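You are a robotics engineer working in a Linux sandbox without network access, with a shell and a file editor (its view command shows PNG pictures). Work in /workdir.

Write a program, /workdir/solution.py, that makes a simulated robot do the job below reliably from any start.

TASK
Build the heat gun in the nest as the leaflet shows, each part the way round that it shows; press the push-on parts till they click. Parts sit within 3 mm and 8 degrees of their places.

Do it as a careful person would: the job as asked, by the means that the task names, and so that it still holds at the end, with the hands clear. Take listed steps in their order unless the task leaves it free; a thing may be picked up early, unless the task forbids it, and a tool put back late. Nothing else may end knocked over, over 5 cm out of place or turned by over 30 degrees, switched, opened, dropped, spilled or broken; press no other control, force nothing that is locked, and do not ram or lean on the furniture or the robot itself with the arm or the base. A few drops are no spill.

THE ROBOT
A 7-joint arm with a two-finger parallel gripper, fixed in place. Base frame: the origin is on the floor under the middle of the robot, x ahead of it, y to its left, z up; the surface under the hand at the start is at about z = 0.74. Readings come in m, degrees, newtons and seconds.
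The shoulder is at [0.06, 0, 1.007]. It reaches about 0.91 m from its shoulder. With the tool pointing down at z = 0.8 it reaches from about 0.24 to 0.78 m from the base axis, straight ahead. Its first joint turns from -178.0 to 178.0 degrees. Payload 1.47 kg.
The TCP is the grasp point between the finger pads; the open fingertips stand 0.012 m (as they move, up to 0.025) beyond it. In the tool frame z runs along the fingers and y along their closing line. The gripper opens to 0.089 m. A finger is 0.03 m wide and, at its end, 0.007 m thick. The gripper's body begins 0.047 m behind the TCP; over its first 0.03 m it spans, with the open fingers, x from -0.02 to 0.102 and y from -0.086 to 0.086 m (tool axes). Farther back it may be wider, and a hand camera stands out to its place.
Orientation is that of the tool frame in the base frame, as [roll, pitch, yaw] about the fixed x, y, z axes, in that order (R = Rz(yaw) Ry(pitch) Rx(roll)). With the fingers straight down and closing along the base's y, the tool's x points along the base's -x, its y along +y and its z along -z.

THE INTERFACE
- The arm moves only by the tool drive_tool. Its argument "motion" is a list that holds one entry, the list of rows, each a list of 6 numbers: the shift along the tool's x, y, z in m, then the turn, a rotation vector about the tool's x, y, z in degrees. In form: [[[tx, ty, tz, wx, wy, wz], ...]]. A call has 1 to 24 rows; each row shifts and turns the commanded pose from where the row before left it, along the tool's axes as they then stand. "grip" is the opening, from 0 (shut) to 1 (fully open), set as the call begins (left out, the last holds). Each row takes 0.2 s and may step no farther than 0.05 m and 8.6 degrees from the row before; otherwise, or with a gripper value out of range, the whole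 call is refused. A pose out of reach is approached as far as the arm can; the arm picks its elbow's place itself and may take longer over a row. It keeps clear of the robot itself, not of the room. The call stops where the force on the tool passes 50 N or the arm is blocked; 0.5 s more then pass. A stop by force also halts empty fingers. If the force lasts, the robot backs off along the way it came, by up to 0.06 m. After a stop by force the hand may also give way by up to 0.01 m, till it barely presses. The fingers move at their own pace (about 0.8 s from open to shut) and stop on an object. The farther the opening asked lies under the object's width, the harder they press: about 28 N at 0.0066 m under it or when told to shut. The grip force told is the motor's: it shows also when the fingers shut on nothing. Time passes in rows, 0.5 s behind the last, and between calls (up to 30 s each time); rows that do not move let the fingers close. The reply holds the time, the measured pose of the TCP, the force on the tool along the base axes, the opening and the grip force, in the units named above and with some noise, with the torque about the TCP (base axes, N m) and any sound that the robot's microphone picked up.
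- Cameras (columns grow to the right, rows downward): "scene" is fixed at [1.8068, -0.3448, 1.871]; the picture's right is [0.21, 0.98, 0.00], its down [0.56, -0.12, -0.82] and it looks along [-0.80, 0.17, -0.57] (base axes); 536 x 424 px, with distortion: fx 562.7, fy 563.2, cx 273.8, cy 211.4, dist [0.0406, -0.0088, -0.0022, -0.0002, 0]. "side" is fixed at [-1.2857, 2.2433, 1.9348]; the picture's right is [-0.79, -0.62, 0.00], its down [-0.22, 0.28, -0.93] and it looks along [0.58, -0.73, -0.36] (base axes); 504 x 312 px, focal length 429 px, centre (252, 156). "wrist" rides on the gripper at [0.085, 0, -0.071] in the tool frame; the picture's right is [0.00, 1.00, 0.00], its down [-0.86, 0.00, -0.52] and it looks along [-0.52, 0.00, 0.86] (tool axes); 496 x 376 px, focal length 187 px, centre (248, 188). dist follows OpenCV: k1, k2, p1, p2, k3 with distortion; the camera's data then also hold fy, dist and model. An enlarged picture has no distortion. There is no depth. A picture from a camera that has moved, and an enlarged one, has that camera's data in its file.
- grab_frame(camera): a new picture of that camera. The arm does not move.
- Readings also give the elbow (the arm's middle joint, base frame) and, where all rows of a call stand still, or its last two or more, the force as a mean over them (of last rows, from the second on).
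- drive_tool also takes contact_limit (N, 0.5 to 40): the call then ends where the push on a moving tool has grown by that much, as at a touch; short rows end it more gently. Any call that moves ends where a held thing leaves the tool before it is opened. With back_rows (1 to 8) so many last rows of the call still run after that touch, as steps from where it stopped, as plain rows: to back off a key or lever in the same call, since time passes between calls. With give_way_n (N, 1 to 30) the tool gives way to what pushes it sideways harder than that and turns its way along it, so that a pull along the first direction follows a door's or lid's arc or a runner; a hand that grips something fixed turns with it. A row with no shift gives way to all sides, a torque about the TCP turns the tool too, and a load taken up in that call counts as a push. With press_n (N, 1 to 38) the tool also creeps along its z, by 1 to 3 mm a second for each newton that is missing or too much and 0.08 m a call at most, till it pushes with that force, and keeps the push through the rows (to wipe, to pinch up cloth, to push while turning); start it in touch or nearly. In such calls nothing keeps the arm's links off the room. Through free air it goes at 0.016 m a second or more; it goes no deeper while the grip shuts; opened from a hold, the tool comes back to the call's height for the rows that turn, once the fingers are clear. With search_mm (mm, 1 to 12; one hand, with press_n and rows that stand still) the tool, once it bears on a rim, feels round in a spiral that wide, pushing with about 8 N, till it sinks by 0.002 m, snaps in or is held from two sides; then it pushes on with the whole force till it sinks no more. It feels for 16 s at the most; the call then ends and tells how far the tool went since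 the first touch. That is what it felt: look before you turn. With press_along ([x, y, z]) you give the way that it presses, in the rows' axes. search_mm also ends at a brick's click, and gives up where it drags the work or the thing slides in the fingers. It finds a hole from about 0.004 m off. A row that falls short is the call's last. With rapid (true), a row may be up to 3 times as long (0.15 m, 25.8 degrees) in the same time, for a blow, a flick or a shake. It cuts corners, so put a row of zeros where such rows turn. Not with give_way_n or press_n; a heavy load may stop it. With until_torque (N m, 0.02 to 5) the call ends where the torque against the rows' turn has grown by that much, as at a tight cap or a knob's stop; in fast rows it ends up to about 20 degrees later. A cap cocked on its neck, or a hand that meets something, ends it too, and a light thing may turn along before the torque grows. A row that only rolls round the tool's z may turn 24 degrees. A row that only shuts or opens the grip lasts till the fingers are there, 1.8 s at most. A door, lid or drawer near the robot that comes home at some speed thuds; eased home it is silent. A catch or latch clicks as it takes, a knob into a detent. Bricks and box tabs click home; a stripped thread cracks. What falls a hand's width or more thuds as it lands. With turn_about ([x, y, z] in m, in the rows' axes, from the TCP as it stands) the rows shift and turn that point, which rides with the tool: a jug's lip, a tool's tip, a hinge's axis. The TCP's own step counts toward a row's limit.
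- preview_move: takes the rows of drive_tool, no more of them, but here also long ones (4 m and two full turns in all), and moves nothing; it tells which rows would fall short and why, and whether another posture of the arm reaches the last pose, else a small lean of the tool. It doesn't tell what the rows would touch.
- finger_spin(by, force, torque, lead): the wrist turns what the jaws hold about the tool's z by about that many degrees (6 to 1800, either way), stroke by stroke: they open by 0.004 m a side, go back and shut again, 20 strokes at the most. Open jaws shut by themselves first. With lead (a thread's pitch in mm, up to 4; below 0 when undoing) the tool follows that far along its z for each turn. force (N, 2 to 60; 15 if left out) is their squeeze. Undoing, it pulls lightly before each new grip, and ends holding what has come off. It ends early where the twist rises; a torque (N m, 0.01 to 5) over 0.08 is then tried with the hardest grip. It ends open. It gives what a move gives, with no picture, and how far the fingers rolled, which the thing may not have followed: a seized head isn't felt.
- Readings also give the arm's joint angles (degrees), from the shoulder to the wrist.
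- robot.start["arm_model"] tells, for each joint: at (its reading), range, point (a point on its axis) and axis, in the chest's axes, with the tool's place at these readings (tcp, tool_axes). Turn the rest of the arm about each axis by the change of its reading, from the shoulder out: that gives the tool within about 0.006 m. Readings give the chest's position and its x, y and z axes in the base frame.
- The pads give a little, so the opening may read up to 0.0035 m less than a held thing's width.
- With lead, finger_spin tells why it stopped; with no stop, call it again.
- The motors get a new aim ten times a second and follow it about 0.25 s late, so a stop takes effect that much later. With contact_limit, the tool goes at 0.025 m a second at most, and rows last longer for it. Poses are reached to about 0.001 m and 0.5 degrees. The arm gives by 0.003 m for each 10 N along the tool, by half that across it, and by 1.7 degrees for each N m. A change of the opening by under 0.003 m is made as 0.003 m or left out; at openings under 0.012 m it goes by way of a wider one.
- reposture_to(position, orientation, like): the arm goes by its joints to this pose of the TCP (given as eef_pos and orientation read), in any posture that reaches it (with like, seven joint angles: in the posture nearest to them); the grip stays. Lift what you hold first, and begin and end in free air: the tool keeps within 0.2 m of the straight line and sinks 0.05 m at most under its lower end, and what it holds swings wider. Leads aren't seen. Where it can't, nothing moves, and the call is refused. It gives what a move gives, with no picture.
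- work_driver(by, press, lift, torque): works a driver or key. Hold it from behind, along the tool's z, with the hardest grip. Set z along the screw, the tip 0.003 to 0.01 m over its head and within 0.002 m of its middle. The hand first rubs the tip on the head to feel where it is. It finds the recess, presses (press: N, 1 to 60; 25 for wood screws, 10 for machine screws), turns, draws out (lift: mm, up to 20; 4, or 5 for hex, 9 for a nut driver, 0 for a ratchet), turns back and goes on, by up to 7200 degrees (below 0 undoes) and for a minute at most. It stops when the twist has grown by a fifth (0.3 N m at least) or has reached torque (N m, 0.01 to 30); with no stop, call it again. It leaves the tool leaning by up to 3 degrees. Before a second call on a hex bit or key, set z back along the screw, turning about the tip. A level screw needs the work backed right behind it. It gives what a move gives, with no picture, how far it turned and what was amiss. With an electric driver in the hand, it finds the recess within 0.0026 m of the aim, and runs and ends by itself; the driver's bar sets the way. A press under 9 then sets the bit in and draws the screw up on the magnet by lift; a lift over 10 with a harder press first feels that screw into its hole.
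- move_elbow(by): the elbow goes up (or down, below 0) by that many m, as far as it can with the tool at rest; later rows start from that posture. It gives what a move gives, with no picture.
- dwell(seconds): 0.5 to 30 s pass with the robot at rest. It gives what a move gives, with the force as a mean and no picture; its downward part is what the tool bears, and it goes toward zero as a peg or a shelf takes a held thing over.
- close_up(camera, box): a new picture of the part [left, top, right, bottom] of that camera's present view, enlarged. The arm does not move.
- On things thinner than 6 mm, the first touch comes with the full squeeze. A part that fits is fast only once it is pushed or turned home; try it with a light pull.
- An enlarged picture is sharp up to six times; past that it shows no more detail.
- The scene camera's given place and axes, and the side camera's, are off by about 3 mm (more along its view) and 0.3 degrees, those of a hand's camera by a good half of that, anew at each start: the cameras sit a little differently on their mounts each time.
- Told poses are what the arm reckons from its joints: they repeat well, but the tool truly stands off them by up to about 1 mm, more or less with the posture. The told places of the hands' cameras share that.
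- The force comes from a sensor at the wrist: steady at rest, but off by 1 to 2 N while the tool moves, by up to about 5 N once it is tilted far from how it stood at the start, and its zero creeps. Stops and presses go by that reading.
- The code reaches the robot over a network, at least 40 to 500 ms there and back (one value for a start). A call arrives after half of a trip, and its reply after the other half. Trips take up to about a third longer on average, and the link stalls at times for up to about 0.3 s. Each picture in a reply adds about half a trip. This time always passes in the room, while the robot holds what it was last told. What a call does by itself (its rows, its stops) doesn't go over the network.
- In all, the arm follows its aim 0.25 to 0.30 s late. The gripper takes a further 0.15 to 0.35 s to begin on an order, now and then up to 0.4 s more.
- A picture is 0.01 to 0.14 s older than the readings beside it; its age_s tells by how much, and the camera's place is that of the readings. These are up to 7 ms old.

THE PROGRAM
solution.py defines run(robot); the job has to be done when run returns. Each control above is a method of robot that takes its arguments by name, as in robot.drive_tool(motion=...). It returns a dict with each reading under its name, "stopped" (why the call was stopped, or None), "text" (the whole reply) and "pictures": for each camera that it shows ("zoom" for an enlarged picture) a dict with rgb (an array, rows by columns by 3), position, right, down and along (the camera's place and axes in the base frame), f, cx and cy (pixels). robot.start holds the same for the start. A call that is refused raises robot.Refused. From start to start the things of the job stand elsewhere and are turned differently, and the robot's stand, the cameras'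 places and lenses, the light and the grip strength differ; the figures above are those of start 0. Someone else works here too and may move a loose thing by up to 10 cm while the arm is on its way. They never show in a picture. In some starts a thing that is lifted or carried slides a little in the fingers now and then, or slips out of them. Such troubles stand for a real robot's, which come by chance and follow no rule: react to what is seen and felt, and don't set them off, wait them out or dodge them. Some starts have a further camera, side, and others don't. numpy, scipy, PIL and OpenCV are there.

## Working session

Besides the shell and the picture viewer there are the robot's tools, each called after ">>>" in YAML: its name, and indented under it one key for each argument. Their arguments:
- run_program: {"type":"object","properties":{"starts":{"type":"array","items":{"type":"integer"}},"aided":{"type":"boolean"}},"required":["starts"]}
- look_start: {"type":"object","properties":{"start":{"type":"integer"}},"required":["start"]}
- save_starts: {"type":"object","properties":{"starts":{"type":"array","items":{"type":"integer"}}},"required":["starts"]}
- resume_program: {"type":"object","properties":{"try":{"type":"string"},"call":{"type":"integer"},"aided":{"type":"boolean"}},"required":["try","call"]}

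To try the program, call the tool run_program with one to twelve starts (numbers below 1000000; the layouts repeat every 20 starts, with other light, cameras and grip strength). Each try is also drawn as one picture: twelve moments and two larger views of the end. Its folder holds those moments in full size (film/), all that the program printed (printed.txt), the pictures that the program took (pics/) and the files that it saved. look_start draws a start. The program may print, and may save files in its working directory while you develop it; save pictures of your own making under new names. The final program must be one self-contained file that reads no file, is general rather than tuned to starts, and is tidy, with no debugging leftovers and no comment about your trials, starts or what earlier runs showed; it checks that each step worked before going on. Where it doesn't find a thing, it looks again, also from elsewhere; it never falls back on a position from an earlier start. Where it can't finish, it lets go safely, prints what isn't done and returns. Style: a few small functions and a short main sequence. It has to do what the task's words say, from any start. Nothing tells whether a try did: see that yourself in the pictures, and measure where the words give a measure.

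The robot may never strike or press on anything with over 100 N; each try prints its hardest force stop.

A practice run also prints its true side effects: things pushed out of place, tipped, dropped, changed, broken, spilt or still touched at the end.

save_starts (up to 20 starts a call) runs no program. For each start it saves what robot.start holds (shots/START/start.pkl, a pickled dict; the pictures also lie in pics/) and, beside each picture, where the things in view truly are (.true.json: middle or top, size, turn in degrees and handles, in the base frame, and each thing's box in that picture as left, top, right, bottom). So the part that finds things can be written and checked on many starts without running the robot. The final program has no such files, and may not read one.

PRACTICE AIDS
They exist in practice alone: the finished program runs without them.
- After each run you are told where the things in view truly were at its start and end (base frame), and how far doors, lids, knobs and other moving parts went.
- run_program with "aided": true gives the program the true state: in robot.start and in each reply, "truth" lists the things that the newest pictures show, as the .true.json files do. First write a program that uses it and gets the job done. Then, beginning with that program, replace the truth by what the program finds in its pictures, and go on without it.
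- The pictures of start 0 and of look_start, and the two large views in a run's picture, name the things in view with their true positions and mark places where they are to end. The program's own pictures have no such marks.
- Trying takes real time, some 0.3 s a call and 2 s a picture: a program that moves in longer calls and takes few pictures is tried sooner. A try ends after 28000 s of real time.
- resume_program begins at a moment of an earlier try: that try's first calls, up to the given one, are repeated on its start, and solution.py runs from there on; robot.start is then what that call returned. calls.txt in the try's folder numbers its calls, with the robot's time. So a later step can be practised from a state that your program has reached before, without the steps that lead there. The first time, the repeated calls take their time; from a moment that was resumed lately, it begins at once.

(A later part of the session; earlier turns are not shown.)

```bash
cd /workdir && wc -l src/*.py dev/*.py && cat src/a_geometry.py src/b_models.py
```

```text
   147 src/a_geometry.py
   201 src/b_models.py
   251 src/c_vision.py
   160 src/d_planning.py
   100 src/e_arm.py
   172 src/f_finding.py
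   122 src/g_building.py
   162 dev/core.py
    91 dev/dbg.py
    31 dev/dv.py
    22 dev/e1.py
    31 dev/e2.py
    19 dev/e3.py
    20 dev/e4.py
    27 dev/e5.py
    15 dev/e6.py
     4 dev/ed.py
  1153 dev/gun.py
    29 dev/gv.py
    34 dev/lib0.py
    74 dev/lib1.py
     3 dev/mk.py
    11 dev/mont.py
    35 dev/pf.py
     9 dev/sheet.py
    12 dev/show.py
    13 dev/t1.py
    17 dev/t10.py
    22 dev/t11.py
    31 dev/t12.py
     7 dev/t13.py
    14 dev/t2.py
    15 dev/t3.py
    24 dev/t4.py
    35 dev/t5.py
    12 dev/t6.py
    11 dev/t7.py
    18 dev/t8.py
     9 dev/t9.py
     9 dev/tr.py
  3172 total
"""Builds the heat gun in its nest, step by step as the leaflet shows.

Things are found by fitting solid models to the edges in the wrist camera's pictures.
Lengths are in mm and angles in degrees; poses are 4x4 matrices in the base frame.
"""
from collections import namedtuple
from functools import lru_cache
from itertools import product

import cv2
import numpy as np
from scipy.optimize import linear_sum_assignment
from scipy.spatial import ConvexHull
from scipy.spatial.transform import Rotation

inv, norm = np.linalg.inv, np.linalg.norm
X, Y, Z = np.eye(3)


# ---------------------------------------------------------------- geometry

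def pose(x=0, y=0, z=0, rx=0, ry=0, rz=0):
    """A pose from a shift and a rotation vector."""
    T = np.eye(4)
    T[:3, :3] = Rotation.from_rotvec([rx, ry, rz], degrees=True).as_matrix()
    T[:3, 3] = x, y, z
    return T


def unpose(T):
    return np.r_[T[:3, 3], Rotation.from_matrix(T[:3, :3]).as_rotvec(degrees=True)]


def apply(T, points):
    return np.asarray(points, float) @ T[:3, :3].T + T[:3, 3]


def unit(v):
    return v / (norm(v, axis=-1, keepdims=True) + 1e-12)


def angle(a, b):
    return np.degrees(np.arctan2(norm(np.cross(a, b)), a @ b))


def bearing(v):
    return np.degrees(np.arctan2(v[1], v[0]))


def wrap(degrees):
    return (degrees + 180) % 360 - 180


def swing(a, b):
    """The least rotation that takes direction a to direction b."""
    axis = np.cross(a, b)
    return pose(0, 0, 0, *unit(axis if norm(axis) > 1e-6 else np.cross(a, [1, 2, 3])) * angle(a, b))


def about(point, T):
    """The motion T, made about a point instead of the origin."""
    return pose(*point) @ T @ pose(*-point)


def grid(xs, ys, zs=(0,)):
    return np.stack(np.meshgrid(xs, ys, zs, indexing="ij"), -1).reshape(-1, 3).astype(float)


def box(x0, x1, y0, y1, z0, z1, bevel=0):
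    """Corners of a box whose top edges are bevelled."""
    top = grid((x0 + bevel, x1 - bevel), (y0 + bevel, y1 - bevel), (z1,))
    return np.r_[grid((x0, x1), (y0, y1), (z0, z1 - bevel)), top]


def prism(outline, z0, z1):
    return np.array([(x, y, z) for x, y in outline for z in (z0, z1)], float)


def bar(section, x0, x1):
    return np.array([(x, y, z) for y, z in section for x in (x0, x1)], float)


def lathe(*profile, sides=32):
    """Points of a round solid about z, from (radius, z) pairs."""
    a = (np.arange(sides) + 0.5) * 2 * np.pi / sides
    return np.concatenate([np.c_[r * np.cos(a), r * np.sin(a), 0 * a + z] for r, z in profile])


def placed(T, *solids):
    return [apply(T, solid) for solid in solids]


def paired(*solids):
    """The solids and their mirror images across y = 0."""
    return [solid * [1, side, 1] for solid in solids for side in (1, -1)]


def hull_planes(hull):
    return np.unique(hull.equations.round(5), axis=0)


def hull_edges(hull, step):
    """Points along a hull's edges, each with the edge's direction and the normals of its two faces."""
    n, edges = hull.equations[:, :3], []
    for i, k in np.argwhere(hull.neighbors > np.arange(len(n))[:, None]):
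        j = hull.neighbors[i, k]
        if n[i] @ n[j] < 0.9999:
            a, b = hull.points[np.delete(hull.simplices[i], k)]
            count = max(1, int(norm(b - a) / step))
            edges += [(a + (b - a) * (m + 0.5) / count, unit(b - a), n[i], n[j]) for m in range(count)]
    return edges


class Shape:
    """A union of convex solids. Those given as `bulk` fill space, but their edges are not looked for."""

    def __init__(self, *solids, bulk=(), step=1.5):
        self.solids = [*solids, *bulk]
        hulls = [ConvexHull(points) for points in self.solids]
        self.faces = [hull_planes(hull) for hull in hulls]
        self.first = np.cumsum([0] + [len(p) for p in self.faces[:-1]])
        self.planes = np.concatenate(self.faces).astype(np.float32)
        self.edges = np.array([e for hull in hulls[:len(solids)] for e in hull_edges(hull, step)])
        self.corners = np.concatenate(self.solids)
        self.centre = np.average([s.mean(0) for s in self.solids], 0, [hull.volume for hull in hulls])
        self.radius = norm(self.corners - self.centre, axis=1).max()

    def hides(self, points, eye):
        """Which points this shape hides from the eye."""
        rays = unit(eye - points)
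        hidden = norm(np.cross(self.centre - points, rays), axis=1) < self.radius
        gap = points[hidden].astype(np.float32) @ self.planes[:, :3].T + self.planes[:, 3] + 0.03
        rate = rays[hidden].astype(np.float32) @ self.planes[:, :3].T + 1e-9
        if len(gap):
            enter = np.maximum.reduceat(np.where(rate < 0, -gap / rate, 0), self.first, axis=1)
            leave = np.minimum.reduceat(np.where(rate > 0, -gap / rate, 1e9), self.first, axis=1)
            hidden[hidden] = (enter < leave).any(axis=1)
        return hidden

    def outline(self, eye):
        """Points and directions of the silhouettes and creases that face the eye."""
        p, t, n1, n2 = self.edges.transpose(1, 0, 2)
        ray = unit(eye - p)
        a, b = (ray * n1).sum(1) > 0, (ray * n2).sum(1) > 0
        sharp = (n1 * n2).sum(1) < 0.87
        keep = ((a != b) | (a & sharp)) & (np.abs((ray * t).sum(1)) < 0.95)
        return p[keep], t[keep]


# ---------------------------------------------------------------- models
# The gun's frame: x runs along the barrel from its rear end, z = 0 is where the halves meet.

HANDLE = pose(96, rz=-15)
NEST_HEIGHT = 53
POCKETS = {"cutout": (0, -43.1, 24, 12), "switch": (-8, -69, 16, 26), "board": (0, -105.9, 26, 32),
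           "capacitor": (0, -135.4, 26, 12), "inlet": (0, -157.3, 24, 17)}
TRIGGER_PIN = pose(9.46, -62)


def finger_tip(gap):
    """How far the fingertips stand beyond the TCP at an opening."""
    return np.sqrt(55 ** 2 - (gap / 2 - 9) ** 2) - 30.1


def finger_solids(gap):
    plate = [(x * side, z) for x, z in [(13, 0), (16, -3), (16, -40)] for side in (1, -1)]
    solids = [box(-15, 15, 0, 2, -38.5, -1.5), np.array([(x, y, z) for x, z in plate for y in (2, 6.95)]),
              box(-8, 8, 6, 13.9, -45, -11.7)]
    links = bar([(1, -48), (7, -38), (15, -38), (40, -62), (40, -75), (1, -75)], -17, 17)
    return paired(*placed(pose(0, gap / 2, finger_tip(gap)), *solids, links))


@lru_cache(maxsize=None)
def finger_shape(gap):
    solids = finger_solids(gap)
    return Shape(*solids[:6], bulk=solids[6:] + [box(-20, 20, -55, 55, -150, -47)])


def nest_shape():
    def cradle(half):
        post = bar([(half, -41), (half, -14), (half + 4, -7), (half + 12, -7), (half + 12, -41)], -9, 9)
        return *paired(post), box(-9, 9, -half, half, -41, -29)
    stop = bar([(0.5, -41), (0.5, -14), (4.5, -7), (12.5, -7), (12.5, -41)], -18, 18)
    return Shape(*placed(pose(29), *cradle(29.5)), *placed(pose(139), *cradle(29.5)), apply(pose(rz=90), stop),
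                 *placed(HANDLE @ pose(y=-159, rz=-90), *cradle(25.5)), box(94, 164.4, -157, -143, -41, -40.9),
                 box(-22, 183.6, -189.7, 54.7, -NEST_HEIGHT, -41, 1.5), step=2.5)


def lower_shape():
    ribs = [(0, 3.1, 21), (10.2, 13.1, 21), (48.5, 51.4, 6), (55, 58.1, 14.3), (84, 87.1, 14.3), (90.65, 93.6, 9),
            (102.7, 111.7, 18.5), (116.8, 120, 17.8)]
    barrel = paired(box(0, 174, 26, 29, -8, 0), box(171, 189, 17.8, 24.3, -1, -0.05), box(138.5, 154.5, 24, 26, -1, 7, 0.7),
                    *[box(x0, x1, r + 1, 27, -4, -0.05) for x0, x1, r in ribs])
    handle = [box(-21, -18, -149, -33, -8, -0.05), box(18, 21, -149, -86.5, -8, -0.05), box(18, 21, -53.5, -24, -8, -0.05),
              box(-25, -18, -168.8, -148.9, -8, 0), box(18, 25, -168.8, -148.9, -8, 0),
              apply(TRIGGER_PIN, lathe((2.35, -13), (2.35, 4), (1, 7), sides=16))]
    for x, y, width, length in POCKETS.values():
        for w, d, turn in (width, length, 0), (width, length, 180), (0.7 * length, width, 90), (0.7 * length, width, -90):
            handle += placed(pose(x, y, rz=turn), box(-w / 2, w / 2, d / 2 + 0.6, d / 2 + 2.6, -16.5, -3, 0.7))
    shell = paired(bar([(26, -8), (29, -8), (23, -23), (20, -20)], 0, 174), bar([(20, -20), (23, -23), (8, -29), (0, -29), (0, -26)], 0, 174),
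                   bar([(18, -1), (24, -1), (17, -17), (13, -13)], 171, 189), bar([(13, -13), (17, -17), (0, -24), (0, -18)], 171, 189))
    grip = [box(-20, 20, -150, -27, -21, -16.5), box(-25, 25, -168.8, -148.9, -29, -16.5), box(-21, -18, -168, -33, -17, -8),
            box(18, 21, -168, -24, -17, -12), box(16, 18, -129, -121, -8, 7), box(-18, -16, -129, -121, -8, 7)]
    return Shape(*barrel, *placed(HANDLE, *handle), bulk=shell + placed(HANDLE, *grip), step=2)


def upper_shape():
    def arch(half, height, radius):
        a = np.linspace(0, np.pi / 2, 6)
        side = np.r_[[(half, 0)], np.c_[half - radius + radius * np.cos(a), height - radius + radius * np.sin(a)]]
        return np.r_[side, side * [-1, 1]]
    vents = [box(19.2 + 6 * i, 21.8 + 6 * i, -11, 11, 28, 29.1) for i in range(6)]
    handle = placed(HANDLE @ pose(rz=-90), bar(arch(21, 21.5, 13), 20, 150), bar([(25, 0), (25, 22), (18, 29), (-18, 29), (-25, 22), (-25, 0)], 148.9, 168.8),
                    box(64.85, 116.8, -3.06, 3.06, 15, 23.4))
    return Shape(bar(arch(29, 29, 21), 0.5, 7), bar(arch(29, 29, 21), 7, 173.6), bar(arch(24, 24, 23.9), 170, 188.5), *handle, *vents,
                 apply(pose(75.2), lathe((3.1, 28), (3.1, 36), (2.1, 37), sides=16)), box(106.2, 162, -6, 6, 28, 29.1), step=2)


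def block(width, length, height, *marks):
    """A bevelled block with marks (x0, x1, y0, y1) on its top."""
    body = box(-width / 2, width / 2, -length / 2, length / 2, 0, height, 1)
    return body, *[box(*mark, height - 1, height + 0.1 + 0.02 * i) for i, mark in enumerate(marks)]


def disc(half, *radii):
    return Shape(lathe((24, -half), (25, 1 - half), (25, half - 1), (24, half)),
                 *[lathe((r, -half - 0.05 * i), (r, half + 0.05 * i)) for i, r in enumerate(radii, 1)])


def rings(z, *radii):
    """Circles that show on a flat face at height z."""
    return [lathe((r, z - 0.05 * i), (r, z + 0.05 * i), sides=32 if r > 8 else 16) for i, r in enumerate(radii, 1)]


class Thing:
    """Something on the table: its shape, its main colour, and its pose once it has been found."""

    def __init__(self, name, colour, shape, rests=None, turns=1):
        self.name, self.colour, self.shape, self.turns = name, colour, shape, turns
        self.rests = rests or [pose(z=-shape.corners[:, 2].min())]
        self.pose, self.origin, self.seat, self.seated = None, None, pose(), False

    @property
    def centre(self):
        return apply(self.pose, self.shape.centre)


ROUND = 24


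class Part(Thing):
    """A part of the gun.

    seat: its place in the gun's frame. turns: how many turns about its z look alike (ROUND if all do).
    holds: where the fingers can pinch it. ups: its directions that can point up at rest, the usual one first.
    depth: how far it goes into or onto its seat. push: the way it is pushed on, if it is a push-on part.
    """

    def __init__(self, name, colour, shape, seat, holds, ups, depth, turns=1, push=None, base="lower half", two_faced=False):
        super().__init__(name, colour, shape, [resting(shape, up) for up in ups], turns)
        self.seat, self.holds, self.depth, self.push, self.base = seat, holds, depth, push, base
        self.alike = [pose(rz=360 * i / turns) @ pose(rx=flip) for i in range(turns) for flip in (0, 180)[:1 + two_faced]]


def resting(shape, up):
    """The pose in which a shape comes to rest on z = 0 when put down with this direction up."""
    planes = hull_planes(ConvexHull(shape.corners))
    for _ in range(4):
        rate = planes[:, :3] @ -up
        plane = planes[np.argmax(rate / -(planes[:, :3] @ shape.centre + planes[:, 3]))]
        up = -unit(plane[:3])
    return pose(z=-plane[3]) @ swing(up, Z)


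def hold(width, frame, across, up):
    """A pinch along the frame's y, on faces that span the given ranges of its x and z."""
    return width, frame, grid(np.linspace(*across, 13), (0,), np.linspace(*up, 13))


def block_holds(width, length, height):
    return [hold(width, pose(rz=90), (-length / 2, length / 2), (1, height - 1)),
            hold(length, pose(), (-width / 2, width / 2), (1, height - 1))]


def round_hold(radius, z0, z1):
    return hold(2 * radius, pose(), (0, 0), (z0, z1))


def face_hold(thickness, middle, radius):
    width, frame, patch = hold(thickness, pose(z=middle, rx=90), (-radius, radius), (-radius, radius))
    return width, frame, patch[norm(patch, axis=1) < radius + 0.01]


def gun_parts():
    """The parts, in the leaflet's order."""
    def in_pocket(name, colour, height, *solids, turns=2, ups=(Z, X, Y, -Z)):
        x, y, width, length = POCKETS[name]
        return Part(name, colour, Shape(*solids), HANDLE @ pose(x, y, -16.5), block_holds(width, length, height), ups, 14, turns)

    every_way = Z, X, -X, Y, -Y, -Z
    terminals = [(-2.5, 2.5, y - 1.5, y + 1.5) for y in (-7, 0, 7)]
    fins = [box(4.1 * i - 0.85, 4.1 * i + 0.85, -3, 14, 2, 28.5) for i in range(-2, 3)]
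    blade = [(4.6, 4.5), (7.9, 7.3), (15.9, 7.3), (21.15, -22.6), (12.5, -23.1), (4.6, -22.6)]
    housing_holds = lambda z0, z1: [hold(42, HANDLE @ pose(rz=90), (-90, -40), (z0, z1)), hold(58, pose(), (35, 60), (z0, z1))]
    return [
        Part("lower half", "green", lower_shape(), pose(), housing_holds(-8, 0), [Z], 22, base="nest"),
        Part("heater", "plain", Shape(lathe((20.7, 0), (21.5, 0.8), (21.5, 3.2), (20.7, 4)), lathe((17.45, 4), (17.45, 127.8))),
             pose(112.25, ry=90), [round_hold(17.45, 30, 110)], [X], 22, ROUND),
        Part("vane ring", "blue", disc(4, 20.4, 10.3), pose(98.15, ry=90), [face_hold(8, 0, 24), round_hold(25, -3, 3)],
             [X, Z], 25, ROUND, two_faced=True),
        Part("motor", "plain", Shape(lathe((13.9, 0), (13.9, 6)), lathe((13.9, 6), (13.9, 36.5), (12.7, 37.7)), lathe((4.5, 37), (4.5, 39.4), (3.9, 40)),
                                     lathe((1.57, 38), (1.57, 54), (0.9, 55), sides=16)),
             pose(90, ry=-90), [round_hold(13.9, 1, 36)], [Z, X], 14, ROUND),
        Part("fan wheel", "plain", Shape(lathe((22.5, 0), (22.5, 1.5)), lathe((22.5, 14.5), (22.5, 16)), *rings(16, 16, 5, 1.9), *rings(0, 1.9), bulk=[lathe((20, 1), (20, 15))]),
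             pose(47, ry=-90), [face_hold(16, 8, 22), round_hold(22.2, 0, 16)], [Z, X, -Z], 9, ROUND, X, "motor"),
        Part("air grille", "dark", disc(3, 18.7), pose(6.65, ry=90), [face_hold(6, 0, 24), round_hold(25, -2, 2)],
             [X, Z], 25, ROUND, two_faced=True),
        Part("trigger", "red", Shape(prism(blade, 0, 23), lathe((5.75, 0), (5.75, 23)), *rings(23, 2.9), *rings(0, 2.9)), HANDLE @ TRIGGER_PIN @ pose(z=-11.5),
             [hold(30.2, pose(y=-7.8), (8, 16), (0, 23))], every_way, 19),
        in_pocket("switch", "plain", 28, *block(16, 26, 28, (-5.5, 5.5, -10, 10), *terminals)),
        Part("board", "blue", Shape(box(-13, 13, -16, 16, 0, 4, 0.5), box(-9, 9, -14.6, -5.5, 2, 19.4, 1), *fins), HANDLE @ pose(*POCKETS["board"][:2], -16.5),
             [hold(18.1, pose(rz=90), (-3, 14), (4, 28.5))], (Z, X, -X, Y, -Y, -Z), 14),
        in_pocket("cutout", "plain", 28, *block(24, 12, 28, (5, 9, -2.5, 2.5), (-9, -5, -2.5, 2.5))),
        in_pocket("inlet", "plain", 30, *block(24, 17, 30, (4, 8, 2.5, 7.5), (-8, -4, 2.5, 7.5)), prism([(-5, 0), (5, 0), (0, -7)], 29, 30.1), turns=1, ups=every_way),
        in_pocket("capacitor", "yellow", 28, *block(26, 12, 28)),
        Part("upper half", "green", upper_shape(), pose(), housing_holds(0, 8), [Z], 14, push=-Z),
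        Part("heat shield", "dark", Shape(lathe((28.7, 0), (28.7, 17.5), (24.5, 44)), *rings(0, 26.2), *rings(44, 18.35)),
             pose(174, ry=90), [round_hold(28.5, 0, 17.5)], [X, Z, -Z], 67, ROUND, -X, "heater"),
        Part("nozzle", "plain", Shape(lathe((19.8, 0), (19.8, 18), (6, 39.5)), lathe((6, 39.5), (5.7, 54)), *rings(0, 18.7)),
             pose(222, ry=90), [round_hold(19.8, 0, 18)], [X - 0.4 * Z, Z], 19, ROUND, -X, "heater"),
        Part("knob", "red", Shape(lathe((11.05, 0), (11.05, 12.7), (9.7, 14))), pose(75.2, z=29.5), [round_hold(11, 0, 13)],
             [Z, X, -Z], 8, ROUND, -Z, "upper half"),
        Part("grip pad", "dark", Shape(box(-11.5, 11.5, -32, 32, 0, 10.5, 1.5)), HANDLE @ pose(y=-90.8, z=21),
             [hold(23, pose(rz=90), (-16, 16), (0, 9))], [Z, X, -Z], 3, 2, -Z, "upper half"),
    ]


RACK_PLACES = {"heater": pose(-65.7, 39.6, 31.8, ry=90), "vane ring": pose(59.2, -26.2, 34, ry=90),
               "air grille": pose(15.4, -26.2, 34, ry=90), "heat shield": pose(-73.7, -26.5, 37.9, ry=90)}


def fixtures():
    """The leaflet on its stand, the nest and the rack."""
    sheet = apply(pose(ry=30.5), box(0, 2, -213.3, 213.3, 0, 330))
    stand = np.r_[apply(pose(3), sheet), grid((210,), (-213, 213))]
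    cradles = [box(x - 8, x + 8, -50, -2, 0, 20) for x in (15.4, 59.2)] + [box(-72, -30, -50, -2, 0, 24), box(-50, 45, 20, 60, 0, 24)]
    return (Thing("leaflet", "plain", Shape(sheet, bulk=[stand], step=6), [pose()]), Thing("nest", "brown", nest_shape()),
            Thing("rack", "brown", Shape(box(-80.4, 80.4, -64.7, 64.7, 0, 5.5, 1), bulk=cradles, step=2.5)))
```

```bash
cd /workdir && cat src/c_vision.py src/d_planning.py
```

```text
# ---------------------------------------------------------------- vision

FLAT = (5, 5, 0, 0, 0, 5)
GROUND = pose(-500, -1000) @ np.diag([2, 2, 1, 1])
LEAST_SHARE = {"plain": 0.15, "dark": 0.4, "green": 0.3, "blue": 0.05, "red": 0.4, "brown": 0.04, "yellow": 0.4}


def chroma(rgb):
    level = np.log(cv2.GaussianBlur(rgb.astype(np.float32), (0, 0), 1) + 4)
    return level[..., ::2] - level[..., 1:2]


def sample(image, uv, mode=cv2.INTER_LINEAR):
    """The image's values at a 2-D array of pixel positions."""
    return cv2.remap(image, uv.astype(np.float32), None, mode)


def camera_pose(picture):
    T = np.eye(4)
    T[:3] = np.transpose([picture["right"], picture["down"], picture["along"], np.multiply(picture["position"], 1000)])
    return pose(*unpose(T))


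class View:
    """A wrist picture with its camera's pose, the fingers that show in it and its edges."""

    def __init__(self, picture, mount, wood, fingers):
        self.rgb, self.wood, self.fingers = picture["rgb"], wood, fingers
        self.f, self.centre = picture["f"], np.array([picture["cx"], picture["cy"]]) - 0.5
        self.camera = camera_pose(picture) @ mount
        image = cv2.GaussianBlur(self.rgb.astype(np.float32), (0, 0), 1.0)
        self.gx, self.gy = (cv2.Sobel(image, cv2.CV_32F, i, 1 - i, scale=1 / 8) for i in (1, 0))
        self.level = cv2.GaussianBlur(image, (0, 0), 2.0) + 25
        self.grain = float(np.median(norm((self.gx / self.level)[::4, ::4], axis=2))) + 0.001

    @property
    def eye(self):
        return self.camera[:3, 3]

    def project(self, points):
        q = apply(inv(self.camera), points)
        return self.f * q[..., :2] / np.maximum(q[..., 2:], 1) + self.centre

    def inside(self, uv, margin=3):
        return ((uv > margin) & (uv < np.array(self.rgb.shape[1::-1]) - margin)).all(-1)

    def tint(self, colour):
        """The pixels of a colour; "table" for the table's own, "plain" for other greys and whites."""
        off = chroma(self.rgb) - self.wood
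        red, blue = off[..., 0] + 0.05, off[..., 1] - 0.13
        table = norm(off, axis=2) < 0.05
        plain = ~table & (np.abs(red) < 0.2) & (np.abs(blue + 0.05) < 0.3)
        light = (self.level[..., 1] - 25) / np.percentile(self.rgb[..., 1], 90)
        smooth = norm(np.hypot(self.gx, self.gy) / self.level, axis=2) < 0.04 + 3 * self.grain
        return {"table": table & smooth & (light > 0.3), "plain": plain, "dark": (light < np.where(table, 0.3, 0.55)) & (np.abs(red) < 0.35),
                "green": (red < -0.35) & (blue < -0.2),
                "blue": blue > 0.25, "red": red > 0.45, "brown": red > 0.3, "yellow": (blue < -0.6) & (red > -0.05) & (red < 0.45)}[colour].astype(np.float32)

    def silhouette(self, shape, T):
        mask = np.zeros(self.rgb.shape[:2], np.uint8)
        for solid in placed(T, *shape.solids):
            uv = np.clip(self.project(solid), -9000, 9000).round().astype(np.int32)
            if (apply(inv(self.camera), solid)[:, 2] > 0).any():
                cv2.fillConvexPoly(mask, cv2.convexHull(uv), 1)
        return mask

    def seen(self, shape, T, others=(), most=900):
        """The shape's edge points that show in this picture, and their edges' normals there."""
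        p, t = shape.outline(apply(inv(T), self.eye))
        p, t = apply(T, p), t @ T[:3, :3].T
        keep = np.flatnonzero(self.inside(self.project(p)))
        keep = keep[::len(keep) // most + 1]
        for other, U in [self.fingers, *[entry for entry in others if entry[0] is not shape], (shape, T)]:
            if len(keep):
                keep = keep[~other.hides(apply(inv(U), p[keep]), apply(inv(U), self.eye))]
        p, t = p[keep], t[keep]
        return p, unit(self.project(p + 0.1 * t) - self.project(p))[:, ::-1] * [1, -1]

    def shows(self, shape, T):
        return self.inside(self.project(apply(T, shape.edges[::9, 0]))).any()

    def edge_offsets(self, uv, normal, sigma):
        """How far along each normal the picture's nearest edge lies (pixels), and how sure that is."""
        steps = np.arange(-int(2.5 * sigma) - 2, int(2.5 * sigma) + 3.0)
        line = uv[:, None] + steps[:, None] * normal[:, None]
        level = np.maximum(sample(self.level, uv[:, None]), 25)
        gx, gy = sample(self.gx, line) / level, sample(self.gy, line) / level
        nx, ny = normal[:, 0, None, None], normal[:, 1, None, None]
        g = np.maximum(norm(gx * nx + gy * ny, axis=2) - norm(gx * ny - gy * nx, axis=2), 0)
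        left, mid, right = g[:, :-2], g[:, 1:-1], g[:, 2:]
        peak = (mid > left) & (mid >= right)
        at = steps[1:-1] + peak * 0.5 * (right - left) / np.maximum(2 * mid - left - right, 1e-9)
        w = peak * mid ** 2 / (mid ** 2 + (4 * self.grain) ** 2) * np.sqrt(mid / (mid + 0.03)) * np.exp(-0.5 * (at / sigma) ** 2)
        total = w.sum(1)
        return (w * at).sum(1) / (total + 1e-9), total / (total + 0.15)

    def edge_maps(self, spread):
        """For eight directions of the normal, how near a good edge each pixel is."""
        maps, size = [], 2 * int(spread) + 1
        table = cv2.GaussianBlur(cv2.medianBlur(self.tint("table"), 5), (0, 0), 1.5)
        gx, gy = self.gx / self.level, self.gy / self.level
        tx, ty = (cv2.Sobel(table, cv2.CV_32F, i, 1 - i, scale=1 / 8) for i in (1, 0))
        for a in np.arange(8) * np.pi / 8:
            g = np.maximum(norm(gx * np.cos(a) + gy * np.sin(a), axis=2) - 2 * norm(gx * np.sin(a) - gy * np.cos(a), axis=2), 0)
            border = np.maximum(np.abs(tx * np.cos(a) + ty * np.sin(a)) - 2 * np.abs(tx * np.sin(a) - ty * np.cos(a)), 0)
            g = (g ** 2 / (g ** 2 + (4 * self.grain) ** 2 + 0.015 ** 2) + 3 * border).astype(np.float32)
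            maps.append(cv2.blur(cv2.dilate(g, np.ones((size, size))), (size, size)))
        return np.array(maps)


def edge_equations(view, shape, T, reach, others, *frames):
    """Normal equations for small motions of the shape in the given frames, and how well each edge point is matched."""
    p, normal = view.seen(shape, T, others)
    if len(p) < 3:
        return 0, 0, np.zeros(len(p))
    q = apply(inv(view.camera), p)
    offset, weight = view.edge_offsets(view.project(p), normal, np.clip(reach * view.f / np.median(q[:, 2]), 0.8, 30))
    push = np.c_[normal, -(normal * q[:, :2]).sum(1) / q[:, 2]] @ view.camera[:3, :3].T
    J = np.hstack([np.c_[push @ F[:3, :3], np.radians(np.cross(p - F[:3, 3], push)) @ F[:3, :3]] for F in frames])
    weighted = J.T * weight / (0.3 + reach) ** 2
    return weighted @ J, weighted @ (offset * q[:, 2] / view.f), weight


def reaches(first):
    """Shrinking distances within which an edge is looked for."""
    return [*np.geomspace(first, 0.15, 4 + int(2.5 * np.log(first / 0.15))), 0.15]


def fit(shape, T, views, slack=FLAT, reach=2, others=(), axes=np.eye(4)):
    """Moves the shape onto the edges in the views, by about `slack` along and about the axes. Gives the pose and a score."""
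    stiffness, moved = (np.array(slack) + 1e-4) ** -2, np.zeros(6)
    for reach in reaches(reach):
        frame = pose(*apply(T, shape.centre), *unpose(axes)[3:])
        H, b, weights = zip(*[edge_equations(view, shape, T, reach, others, frame) for view in views])
        step = np.linalg.solve(sum(H) + np.diag(stiffness), sum(b) - stiffness * moved)
        T, moved = frame @ pose(*step) @ inv(frame) @ T, moved + step
    weights = np.concatenate(weights)
    return T, weights.sum() / (len(weights) + 5)


def match(view, shape, T, others):
    """How much of the shape's edges the view bears out."""
    weights = edge_equations(view, shape, T, 0.2, others, T)[2]
    return weights.sum() / (len(weights) + 5)


def calibrate(shape, T, views, finger_views):
    """Finds how the camera truly sits on the hand, from views of one fixed thing and of the fingers."""
    stiffness, moved, mount = np.array([5, 5, 10, .05, .05, 5, 2, 2, 2, .2, .2, .2]) ** -2, np.zeros(12), pose()
    for reach in reaches(3) + [0.15] * 2:
        H, b = np.diag(stiffness), -stiffness * moved
        for view in views:
            dH, db, _ = edge_equations(view, shape, T, reach, (), T, view.camera)
            H, b = H + dH, b + db
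        for view in finger_views:
            dH, db, _ = edge_equations(view, *view.fingers, reach, (), view.camera)
            H[6:, 6:], b[6:] = H[6:, 6:] + dH, b[6:] + db
        step = np.linalg.solve(H, b)
        T, mount, moved = T @ pose(*step[:6]), mount @ pose(*-step[6:]), moved + step
        for view in views + finger_views:
            view.camera = view.camera @ pose(*-step[6:])
    return T, mount


def lying_poses(thing, rests, spot):
    """The thing on a surface point, in each of these rests and turned every way that looks different."""
    for rest in rests:
        upright = abs(rest[2, 2]) > 0.99
        rest = pose(*-apply(rest, thing.shape.centre)[:2]) @ rest
        step = 15 if upright and thing.turns == ROUND else min(7.5, 750 / thing.shape.radius)
        for yaw in np.arange(0, 360 / thing.turns if upright else 360, step):
            yield pose(*spot, rz=yaw) @ rest


def search(thing, view, poses, radius, others=()):
    """The best fit of a thing in a view, from any of these poses shifted by up to `radius`. Gives the pose and a score."""
    shape, pitch = thing.shape, max(1.5, min(7, thing.shape.radius / 20), radius / 40)
    steps = np.arange(-radius, radius + pitch, pitch)
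    shifts = grid(steps, steps)
    shifts = shifts[norm(shifts, axis=1) <= radius]
    maps = view.edge_maps(0.5 * pitch * view.f / norm(view.eye - poses[0][:3, 3]))
    tint, ranked = view.tint(thing.colour), []
    inner = np.concatenate([0.6 * s.mean(0) + 0.4 * s[::len(s) // 4] for s in shape.solids])
    inner = inner[::len(inner) // 30 + 1]
    for T in poses:
        p, normal = view.seen(shape, T, most=250)
        p, bins = p[::len(p) // 70 + 1], np.round(np.arctan2(normal[:, 1], normal[:, 0]) * 8 / np.pi).astype(int)[::len(p) // 70 + 1] % 8
        edges = sum(sample(maps[k], view.project(p[bins == k, None] + shifts), cv2.INTER_NEAREST).sum(0) for k in set(bins))
        colour = sample(tint, view.project(apply(T, inner)[:, None] + shifts), cv2.INTER_NEAREST).mean(0)
        merit = edges / (len(p) + 5) * np.minimum(1, 0.3 + 2.5 * colour)
        ranked.append((merit.max(), pose(*shifts[merit.argmax()]) @ T, colour[merit.argmax()]))
    ranked.sort(key=lambda entry: -entry[0])
    fits = [fit(shape, T, [view], FLAT, 0.8 * pitch, others) for _, T, colour in ranked[:5] if colour > 0.03]
    fits = [(T, score) for T, score in fits if colour_share(thing, T, view) > LEAST_SHARE[thing.colour]]
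    return max(fits, key=lambda found: found[1], default=(None, 0))


def colour_share(thing, T, view):
    """How much of the thing's silhouette has its main colour."""
    mask = view.silhouette(thing.shape, T) > view.silhouette(*view.fingers)
    return view.tint(thing.colour)[mask].sum() / (mask.sum() + 1)


def wood_colour(views):
    """The chroma of the table top: the commonest among the pale, warm pixels."""
    colours = np.concatenate([chroma(view.rgb)[::6, ::6][view.rgb[::6, ::6, 1] > 90] for view in views])
    colour = np.median(colours[colours[:, 0] > colours[:, 1] + 0.08], axis=0)
    for radius in 0.1, 0.05, 0.03:
        colour = np.median(colours[norm(colours - colour, axis=1) < radius], axis=0)
    return colour


def grown(mask, radius):
    """A mask of ground cells, widened by a radius, or narrowed if that is negative."""
    if radius < 0:
        return ~grown(~mask, -radius)
    return cv2.distanceTransform((~mask).astype(np.uint8), cv2.DIST_L2, 5) * GROUND[0, 0] <= radius


def ground(views, level, known, colour=None):
    """The ground cells that any view shows, past the known things, in a colour or at all."""
    cells = False
    for view in views:
        hidden = sum(view.silhouette(*entry) for entry in [*known, view.fingers])
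        rim = 2 * int(5 * view.f / (view.eye[2] - level)) + 3
        shown = (cv2.dilate(hidden, np.ones((rim, rim))) == 0) * (view.tint(colour) if colour else np.float32(1))
        lens = np.c_[view.f * np.eye(3, 2), np.r_[view.centre, 1]]
        to_pixels = lens @ (inv(view.camera) @ pose(z=level) @ GROUND)[:3, [0, 1, 3]]
        cells |= cv2.warpPerspective(shown, to_pixels, (800, 1000), flags=cv2.INTER_LINEAR | cv2.WARP_INVERSE_MAP) > 0.7
    return cells


def table_top(views, level):
    """The ground cells within the table's outline."""
    bare = grown(grown(ground(views, level, [], "table"), -15), 15)
    return cv2.fillConvexPoly(np.zeros(bare.shape, np.uint8), cv2.convexHull(cv2.findNonZero(bare.astype(np.uint8))), 1) > 0


def unknown_cells(views, level, known):
    """The ground cells, amid the bare table, that something unknown covers in all views."""
    bare = grown(grown(ground(views, level, known, "table"), -6), 6)
    return grown(grown(bare, 70), -74) & ground(views, level, known) & ~bare


def patches(cells, level):
    """The middles and radii of the solid patches among some ground cells, the largest first."""
    count, labels = cv2.connectedComponents(grown(grown(cells, -5), 5).astype(np.uint8))
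    found = [apply(pose(z=level) @ GROUND, np.c_[np.argwhere(labels == i)[:, ::-1], np.zeros((labels == i).sum())]) for i in range(1, count)]
    return [(p.mean(0), norm(p - p.mean(0), axis=1).max()) for p in sorted(found, key=len, reverse=True) if len(p) > 25]


# ---------------------------------------------------------------- planning

DOWN = pose(rx=180)
MARGINS = np.array([0.5, 1, 2, 4, 7])
Move = namedtuple("Move", "merit source grasp width spread goal short")


def skeleton(solid, step):
    """Points along a convex solid's edges."""
    return np.r_[solid, [edge[0] for edge in hull_edges(ConvexHull(solid), step)]]


FINGER = np.concatenate([skeleton(solid, step) for solid, step in zip(finger_solids(0)[::2], (3, 2.2, 4, 9))]) - finger_tip(0) * Z
BODY = np.r_[grid(np.linspace(-22, 22, 7), np.linspace(-52, 52, 11), (-44,)),
             skeleton(np.r_[box(-22, 22, -52, 52, -50, -44), box(-36, 36, -58, 58, -120, -110)], 20),
             skeleton(lathe((48, -110), (52, -290), sides=8), 30), skeleton(box(68, 112, -20, 20, -108, -58), 12),
             skeleton(box(30, 80, -9, 9, -125, -85), 20)]


def hand(gap):
    """Points on the hand at an opening, in the tool's frame."""
    return np.concatenate([*paired(FINGER + [0, gap / 2, finger_tip(gap)]), BODY])


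def open_gap(width, spread):
    return max(width + 2 * spread, 12.6)


class Relief:
    """A height map of the things around a place, in layers that are widened by each of MARGINS."""
    CELL, SIZE = 0.5, 1200

    def __init__(self, place, floor, things):
        self.corner = place[:2] - self.CELL * self.SIZE / 2
        height, layers = np.full((self.SIZE, self.SIZE), floor, np.float32), []
        for shape, T in things:
            for solid, planes in zip(placed(T, *shape.solids), shape.faces):
                self.add(height, solid, planes @ inv(T))
        for cells in np.diff(np.r_[0, MARGINS]) / self.CELL:
            height = cv2.dilate(height, cv2.getStructuringElement(cv2.MORPH_ELLIPSE, (2 * int(cells) + 1,) * 2))
            layers.append(height)
        self.layers = np.array(layers)

    def add(self, height, solid, planes):
        cells = np.clip((solid[:, :2] - self.corner) / self.CELL + 0.5, 0, self.SIZE - 1).astype(int)
        (i0, j0), (i1, j1) = cells.min(0), cells.max(0) + 1
        x, y = self.corner[0] + self.CELL * np.arange(i0, i1)[:, None], self.corner[1] + self.CELL * np.arange(j0, j1)
        top, bottom = np.inf, -np.inf
        for a, b, c, d in planes:
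            if c > -1e-4:
                top = np.minimum(top, -(a * x + b * y + d) / max(c, 1e-4))
            else:
                bottom = np.maximum(bottom, -(a * x + b * y + d) / c)
        height[i0:i1, j0:j1] = np.maximum(height[i0:i1, j0:j1], np.where(top >= bottom, top, 0))

    def overlap(self, tool, points, shifts=np.zeros((1, 3))):
        """How deep the tool's points sink into each layer (columns), for each shift along the tool's axes (rows)."""
        points, shifts = apply(tool, points), shifts @ tool[:3, :3].T
        points = points[points[:, 2] + shifts[:, 2].min() < self.layers[-1, ::4, ::4].max() + 5]
        if not len(points):
            return np.full((len(shifts), len(MARGINS)), -5.0)
        cells = ((points[:, 1::-1] - self.corner[::-1]) / self.CELL).astype(np.float32) + (shifts[:, None, 1::-1] / self.CELL).astype(np.float32)
        heights = [(sample(layer, cells, cv2.INTER_NEAREST) - points[:, 2].astype(np.float32)).max(1) for layer in self.layers]
        return np.transpose(heights) - shifts[:, 2:]


def posture(tool, shoulder):
    """The tool's lean (two rotation-vector parts) and its twist, both seen from the shoulder's bearing."""
    local = pose(rz=-bearing(tool[:3, 3] - shoulder)) @ tool @ DOWN
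    lean = swing(Z, local[:3, 2])
    return np.r_[unpose(lean)[3:5], bearing((inv(lean) @ local)[:3, 0])]


def from_posture(place, lean_and_twist, shoulder):
    rx, ry, twist = lean_and_twist
    return pose(*place, rz=bearing(place - shoulder)) @ pose(rx=rx, ry=ry) @ pose(rz=twist) @ DOWN


def strain(tool, shoulder):
    """How awkward a tool pose is for the arm; infinite if it is out of reach."""
    along, wrist = tool[:3, 2], apply(tool, [0, 0, -247]) - shoulder
    stretch = np.hypot(wrist @ along, norm(np.cross(wrist, along)) - 76)
    if along[2] > -0.42 or stretch > 638 or norm(wrist[:2]) < 185:
        return np.inf
    sideways, outward, twist = posture(tool, shoulder)
    if abs(twist) > 168 - 0.6 * abs(sideways):
        return np.inf
    return 0.06 * np.hypot(sideways, outward) + 0.003 * abs(twist) + 0.03 * max(0, stretch - 600)


def pinches(part, width, turned, patch):
    """The shifts that bring a tool, turned like this, over a hold's faces, and how well each would hold."""
    points, centre, tip = apply(inv(turned), patch), apply(inv(turned), part.shape.centre), finger_tip(width)
    x, z = points[:, 0], points[:, 2]
    reach = (np.ptp(x) + 22) // 4
    shifts = grid(x.mean() + 2 * np.arange(-reach, reach + 1), (0,), z.min() - tip + np.r_[5:18:1.0, 18:32:2.0])
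    across, behind = 15 - np.abs(x - shifts[:, :1]), tip - 1.5 + shifts[:, 2:] - z
    depth = np.minimum(np.minimum(across, behind), np.minimum(37 - behind, (across + behind - 2) * 0.7))
    touch = (depth > 0.3) / np.maximum((depth > 0.3).sum(1, keepdims=True), 1)
    middle = touch @ points
    span = np.sqrt(12 * np.maximum(touch @ (points ** 2).sum(1) - (middle ** 2).sum(1), 0))
    quality = (np.minimum(depth.max(1), 10) + 0.3 * np.minimum(span, 22)
               - 0.04 * norm(middle - centre, axis=1) - 0.03 * np.abs(middle[:, 0] - shifts[:, 0]))
    return shifts[depth.max(1) > 3], quality[depth.max(1) > 3]


def pick_cost(relief, tool, width, shifts):
    """For each shift, the cost of closing the fingers there, and how far they can stand off the part before."""
    shut, spreads = relief.overlap(tool, hand(width), shifts), np.array([6, 2.5])
    costs = np.array([np.where(np.maximum(shut, relief.overlap(tool, hand(open_gap(width, spread)), shifts)) < -1.2,
                               5 / MARGINS + 3 / spread, np.inf).min(1) for spread in spreads])
    return costs.min(0), spreads[costs.argmin(0)]


def release_cost(relief, tool, width, shifts, path, drop):
    """For each shift, the cost of coming in by the path and letting go at most `drop` higher, and how much higher."""
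    states = [(tool, open_gap(width, 2)), (tool, width), *[(pose(*offset) @ tool, width) for offset in path]]
    short = np.maximum(np.max([relief.overlap(T, hand(gap), shifts) for T, gap in states], axis=0) + 0.8, 0)
    costs = np.where(short <= drop, 0.7 * short + 2.5 / MARGINS, np.inf)
    return costs.min(1), short[np.arange(len(short)), costs.argmin(1)]


def plan_move(part, goals, here, there, shoulder, path=(), drop=0):
    """The best grasp that takes a part from where it is to one of the goals, given the reliefs at both ends."""
    def options(poses, tool):
        costs = [(strain(T @ tool, shoulder) + 8 * abs(T[2] @ tool[:, 1]), i) for i, T in enumerate(poses)
                 if T[2] @ tool[:, 2] < -0.42 and abs(T[2] @ tool[:, 1]) < 0.3]
        return [(cost, poses[i]) for cost, i in sorted(costs) if cost < np.inf]

    own, best = Relief(part.centre, 0, [(part.shape, part.pose)]), Move(-np.inf, *[None] * 6)
    sources, ways = [part.pose @ T for T in part.alike], []
    for (width, frame, patch), tilt, flip in product(part.holds, range(0, 360, 10), (0, 180)):
        turned = frame @ pose(ry=tilt) @ pose(rz=flip)
        middle = turned @ pose(*apply(inv(turned) @ frame, patch.mean(0)))
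        ends = options(goals, middle)
        starts = ends and options(sources, middle)
        if starts:
            ways.append((starts[0][0] + ends[0][0], width, turned, apply(frame, patch), starts, ends))
    for rank, (_, width, turned, patch, starts, ends) in enumerate(sorted(ways, key=lambda way: way[0])):
        if best.width and rank > 30:
            break
        shifts, quality = pinches(part, width, turned, patch)
        for (end, goal), (start, source) in product(ends[:3], starts[::len(starts) // 13 + 1]):
            keep = np.flatnonzero(quality - start - end - 2 > best.merit)
            if len(keep):
                keep = keep[own.overlap(source @ turned, hand(width + 3), shifts[keep])[:, 0] < -0.8]
            if len(keep):
                cost, short = release_cost(there, goal @ turned, width, shifts[keep], path, drop)
                merit = quality[keep] - start - end - cost
                good = merit - 1.5 > best.merit
                keep, merit, short = keep[good], merit[good], short[good]
            if len(keep):
                cost, spread = pick_cost(here, source @ turned, width, shifts[keep])
                i = np.argmax(merit - cost)
                move = Move(merit[i] - cost[i], source, turned @ pose(*shifts[keep[i]]), width, spread[i], goal, short[i])
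                if move.merit > best.merit and max(strain(pose(z=z) @ T @ move.grasp, shoulder) for T in (source, goal) for z in (0, 110)) < np.inf:
                    best = move
    return best if best.width else None
```

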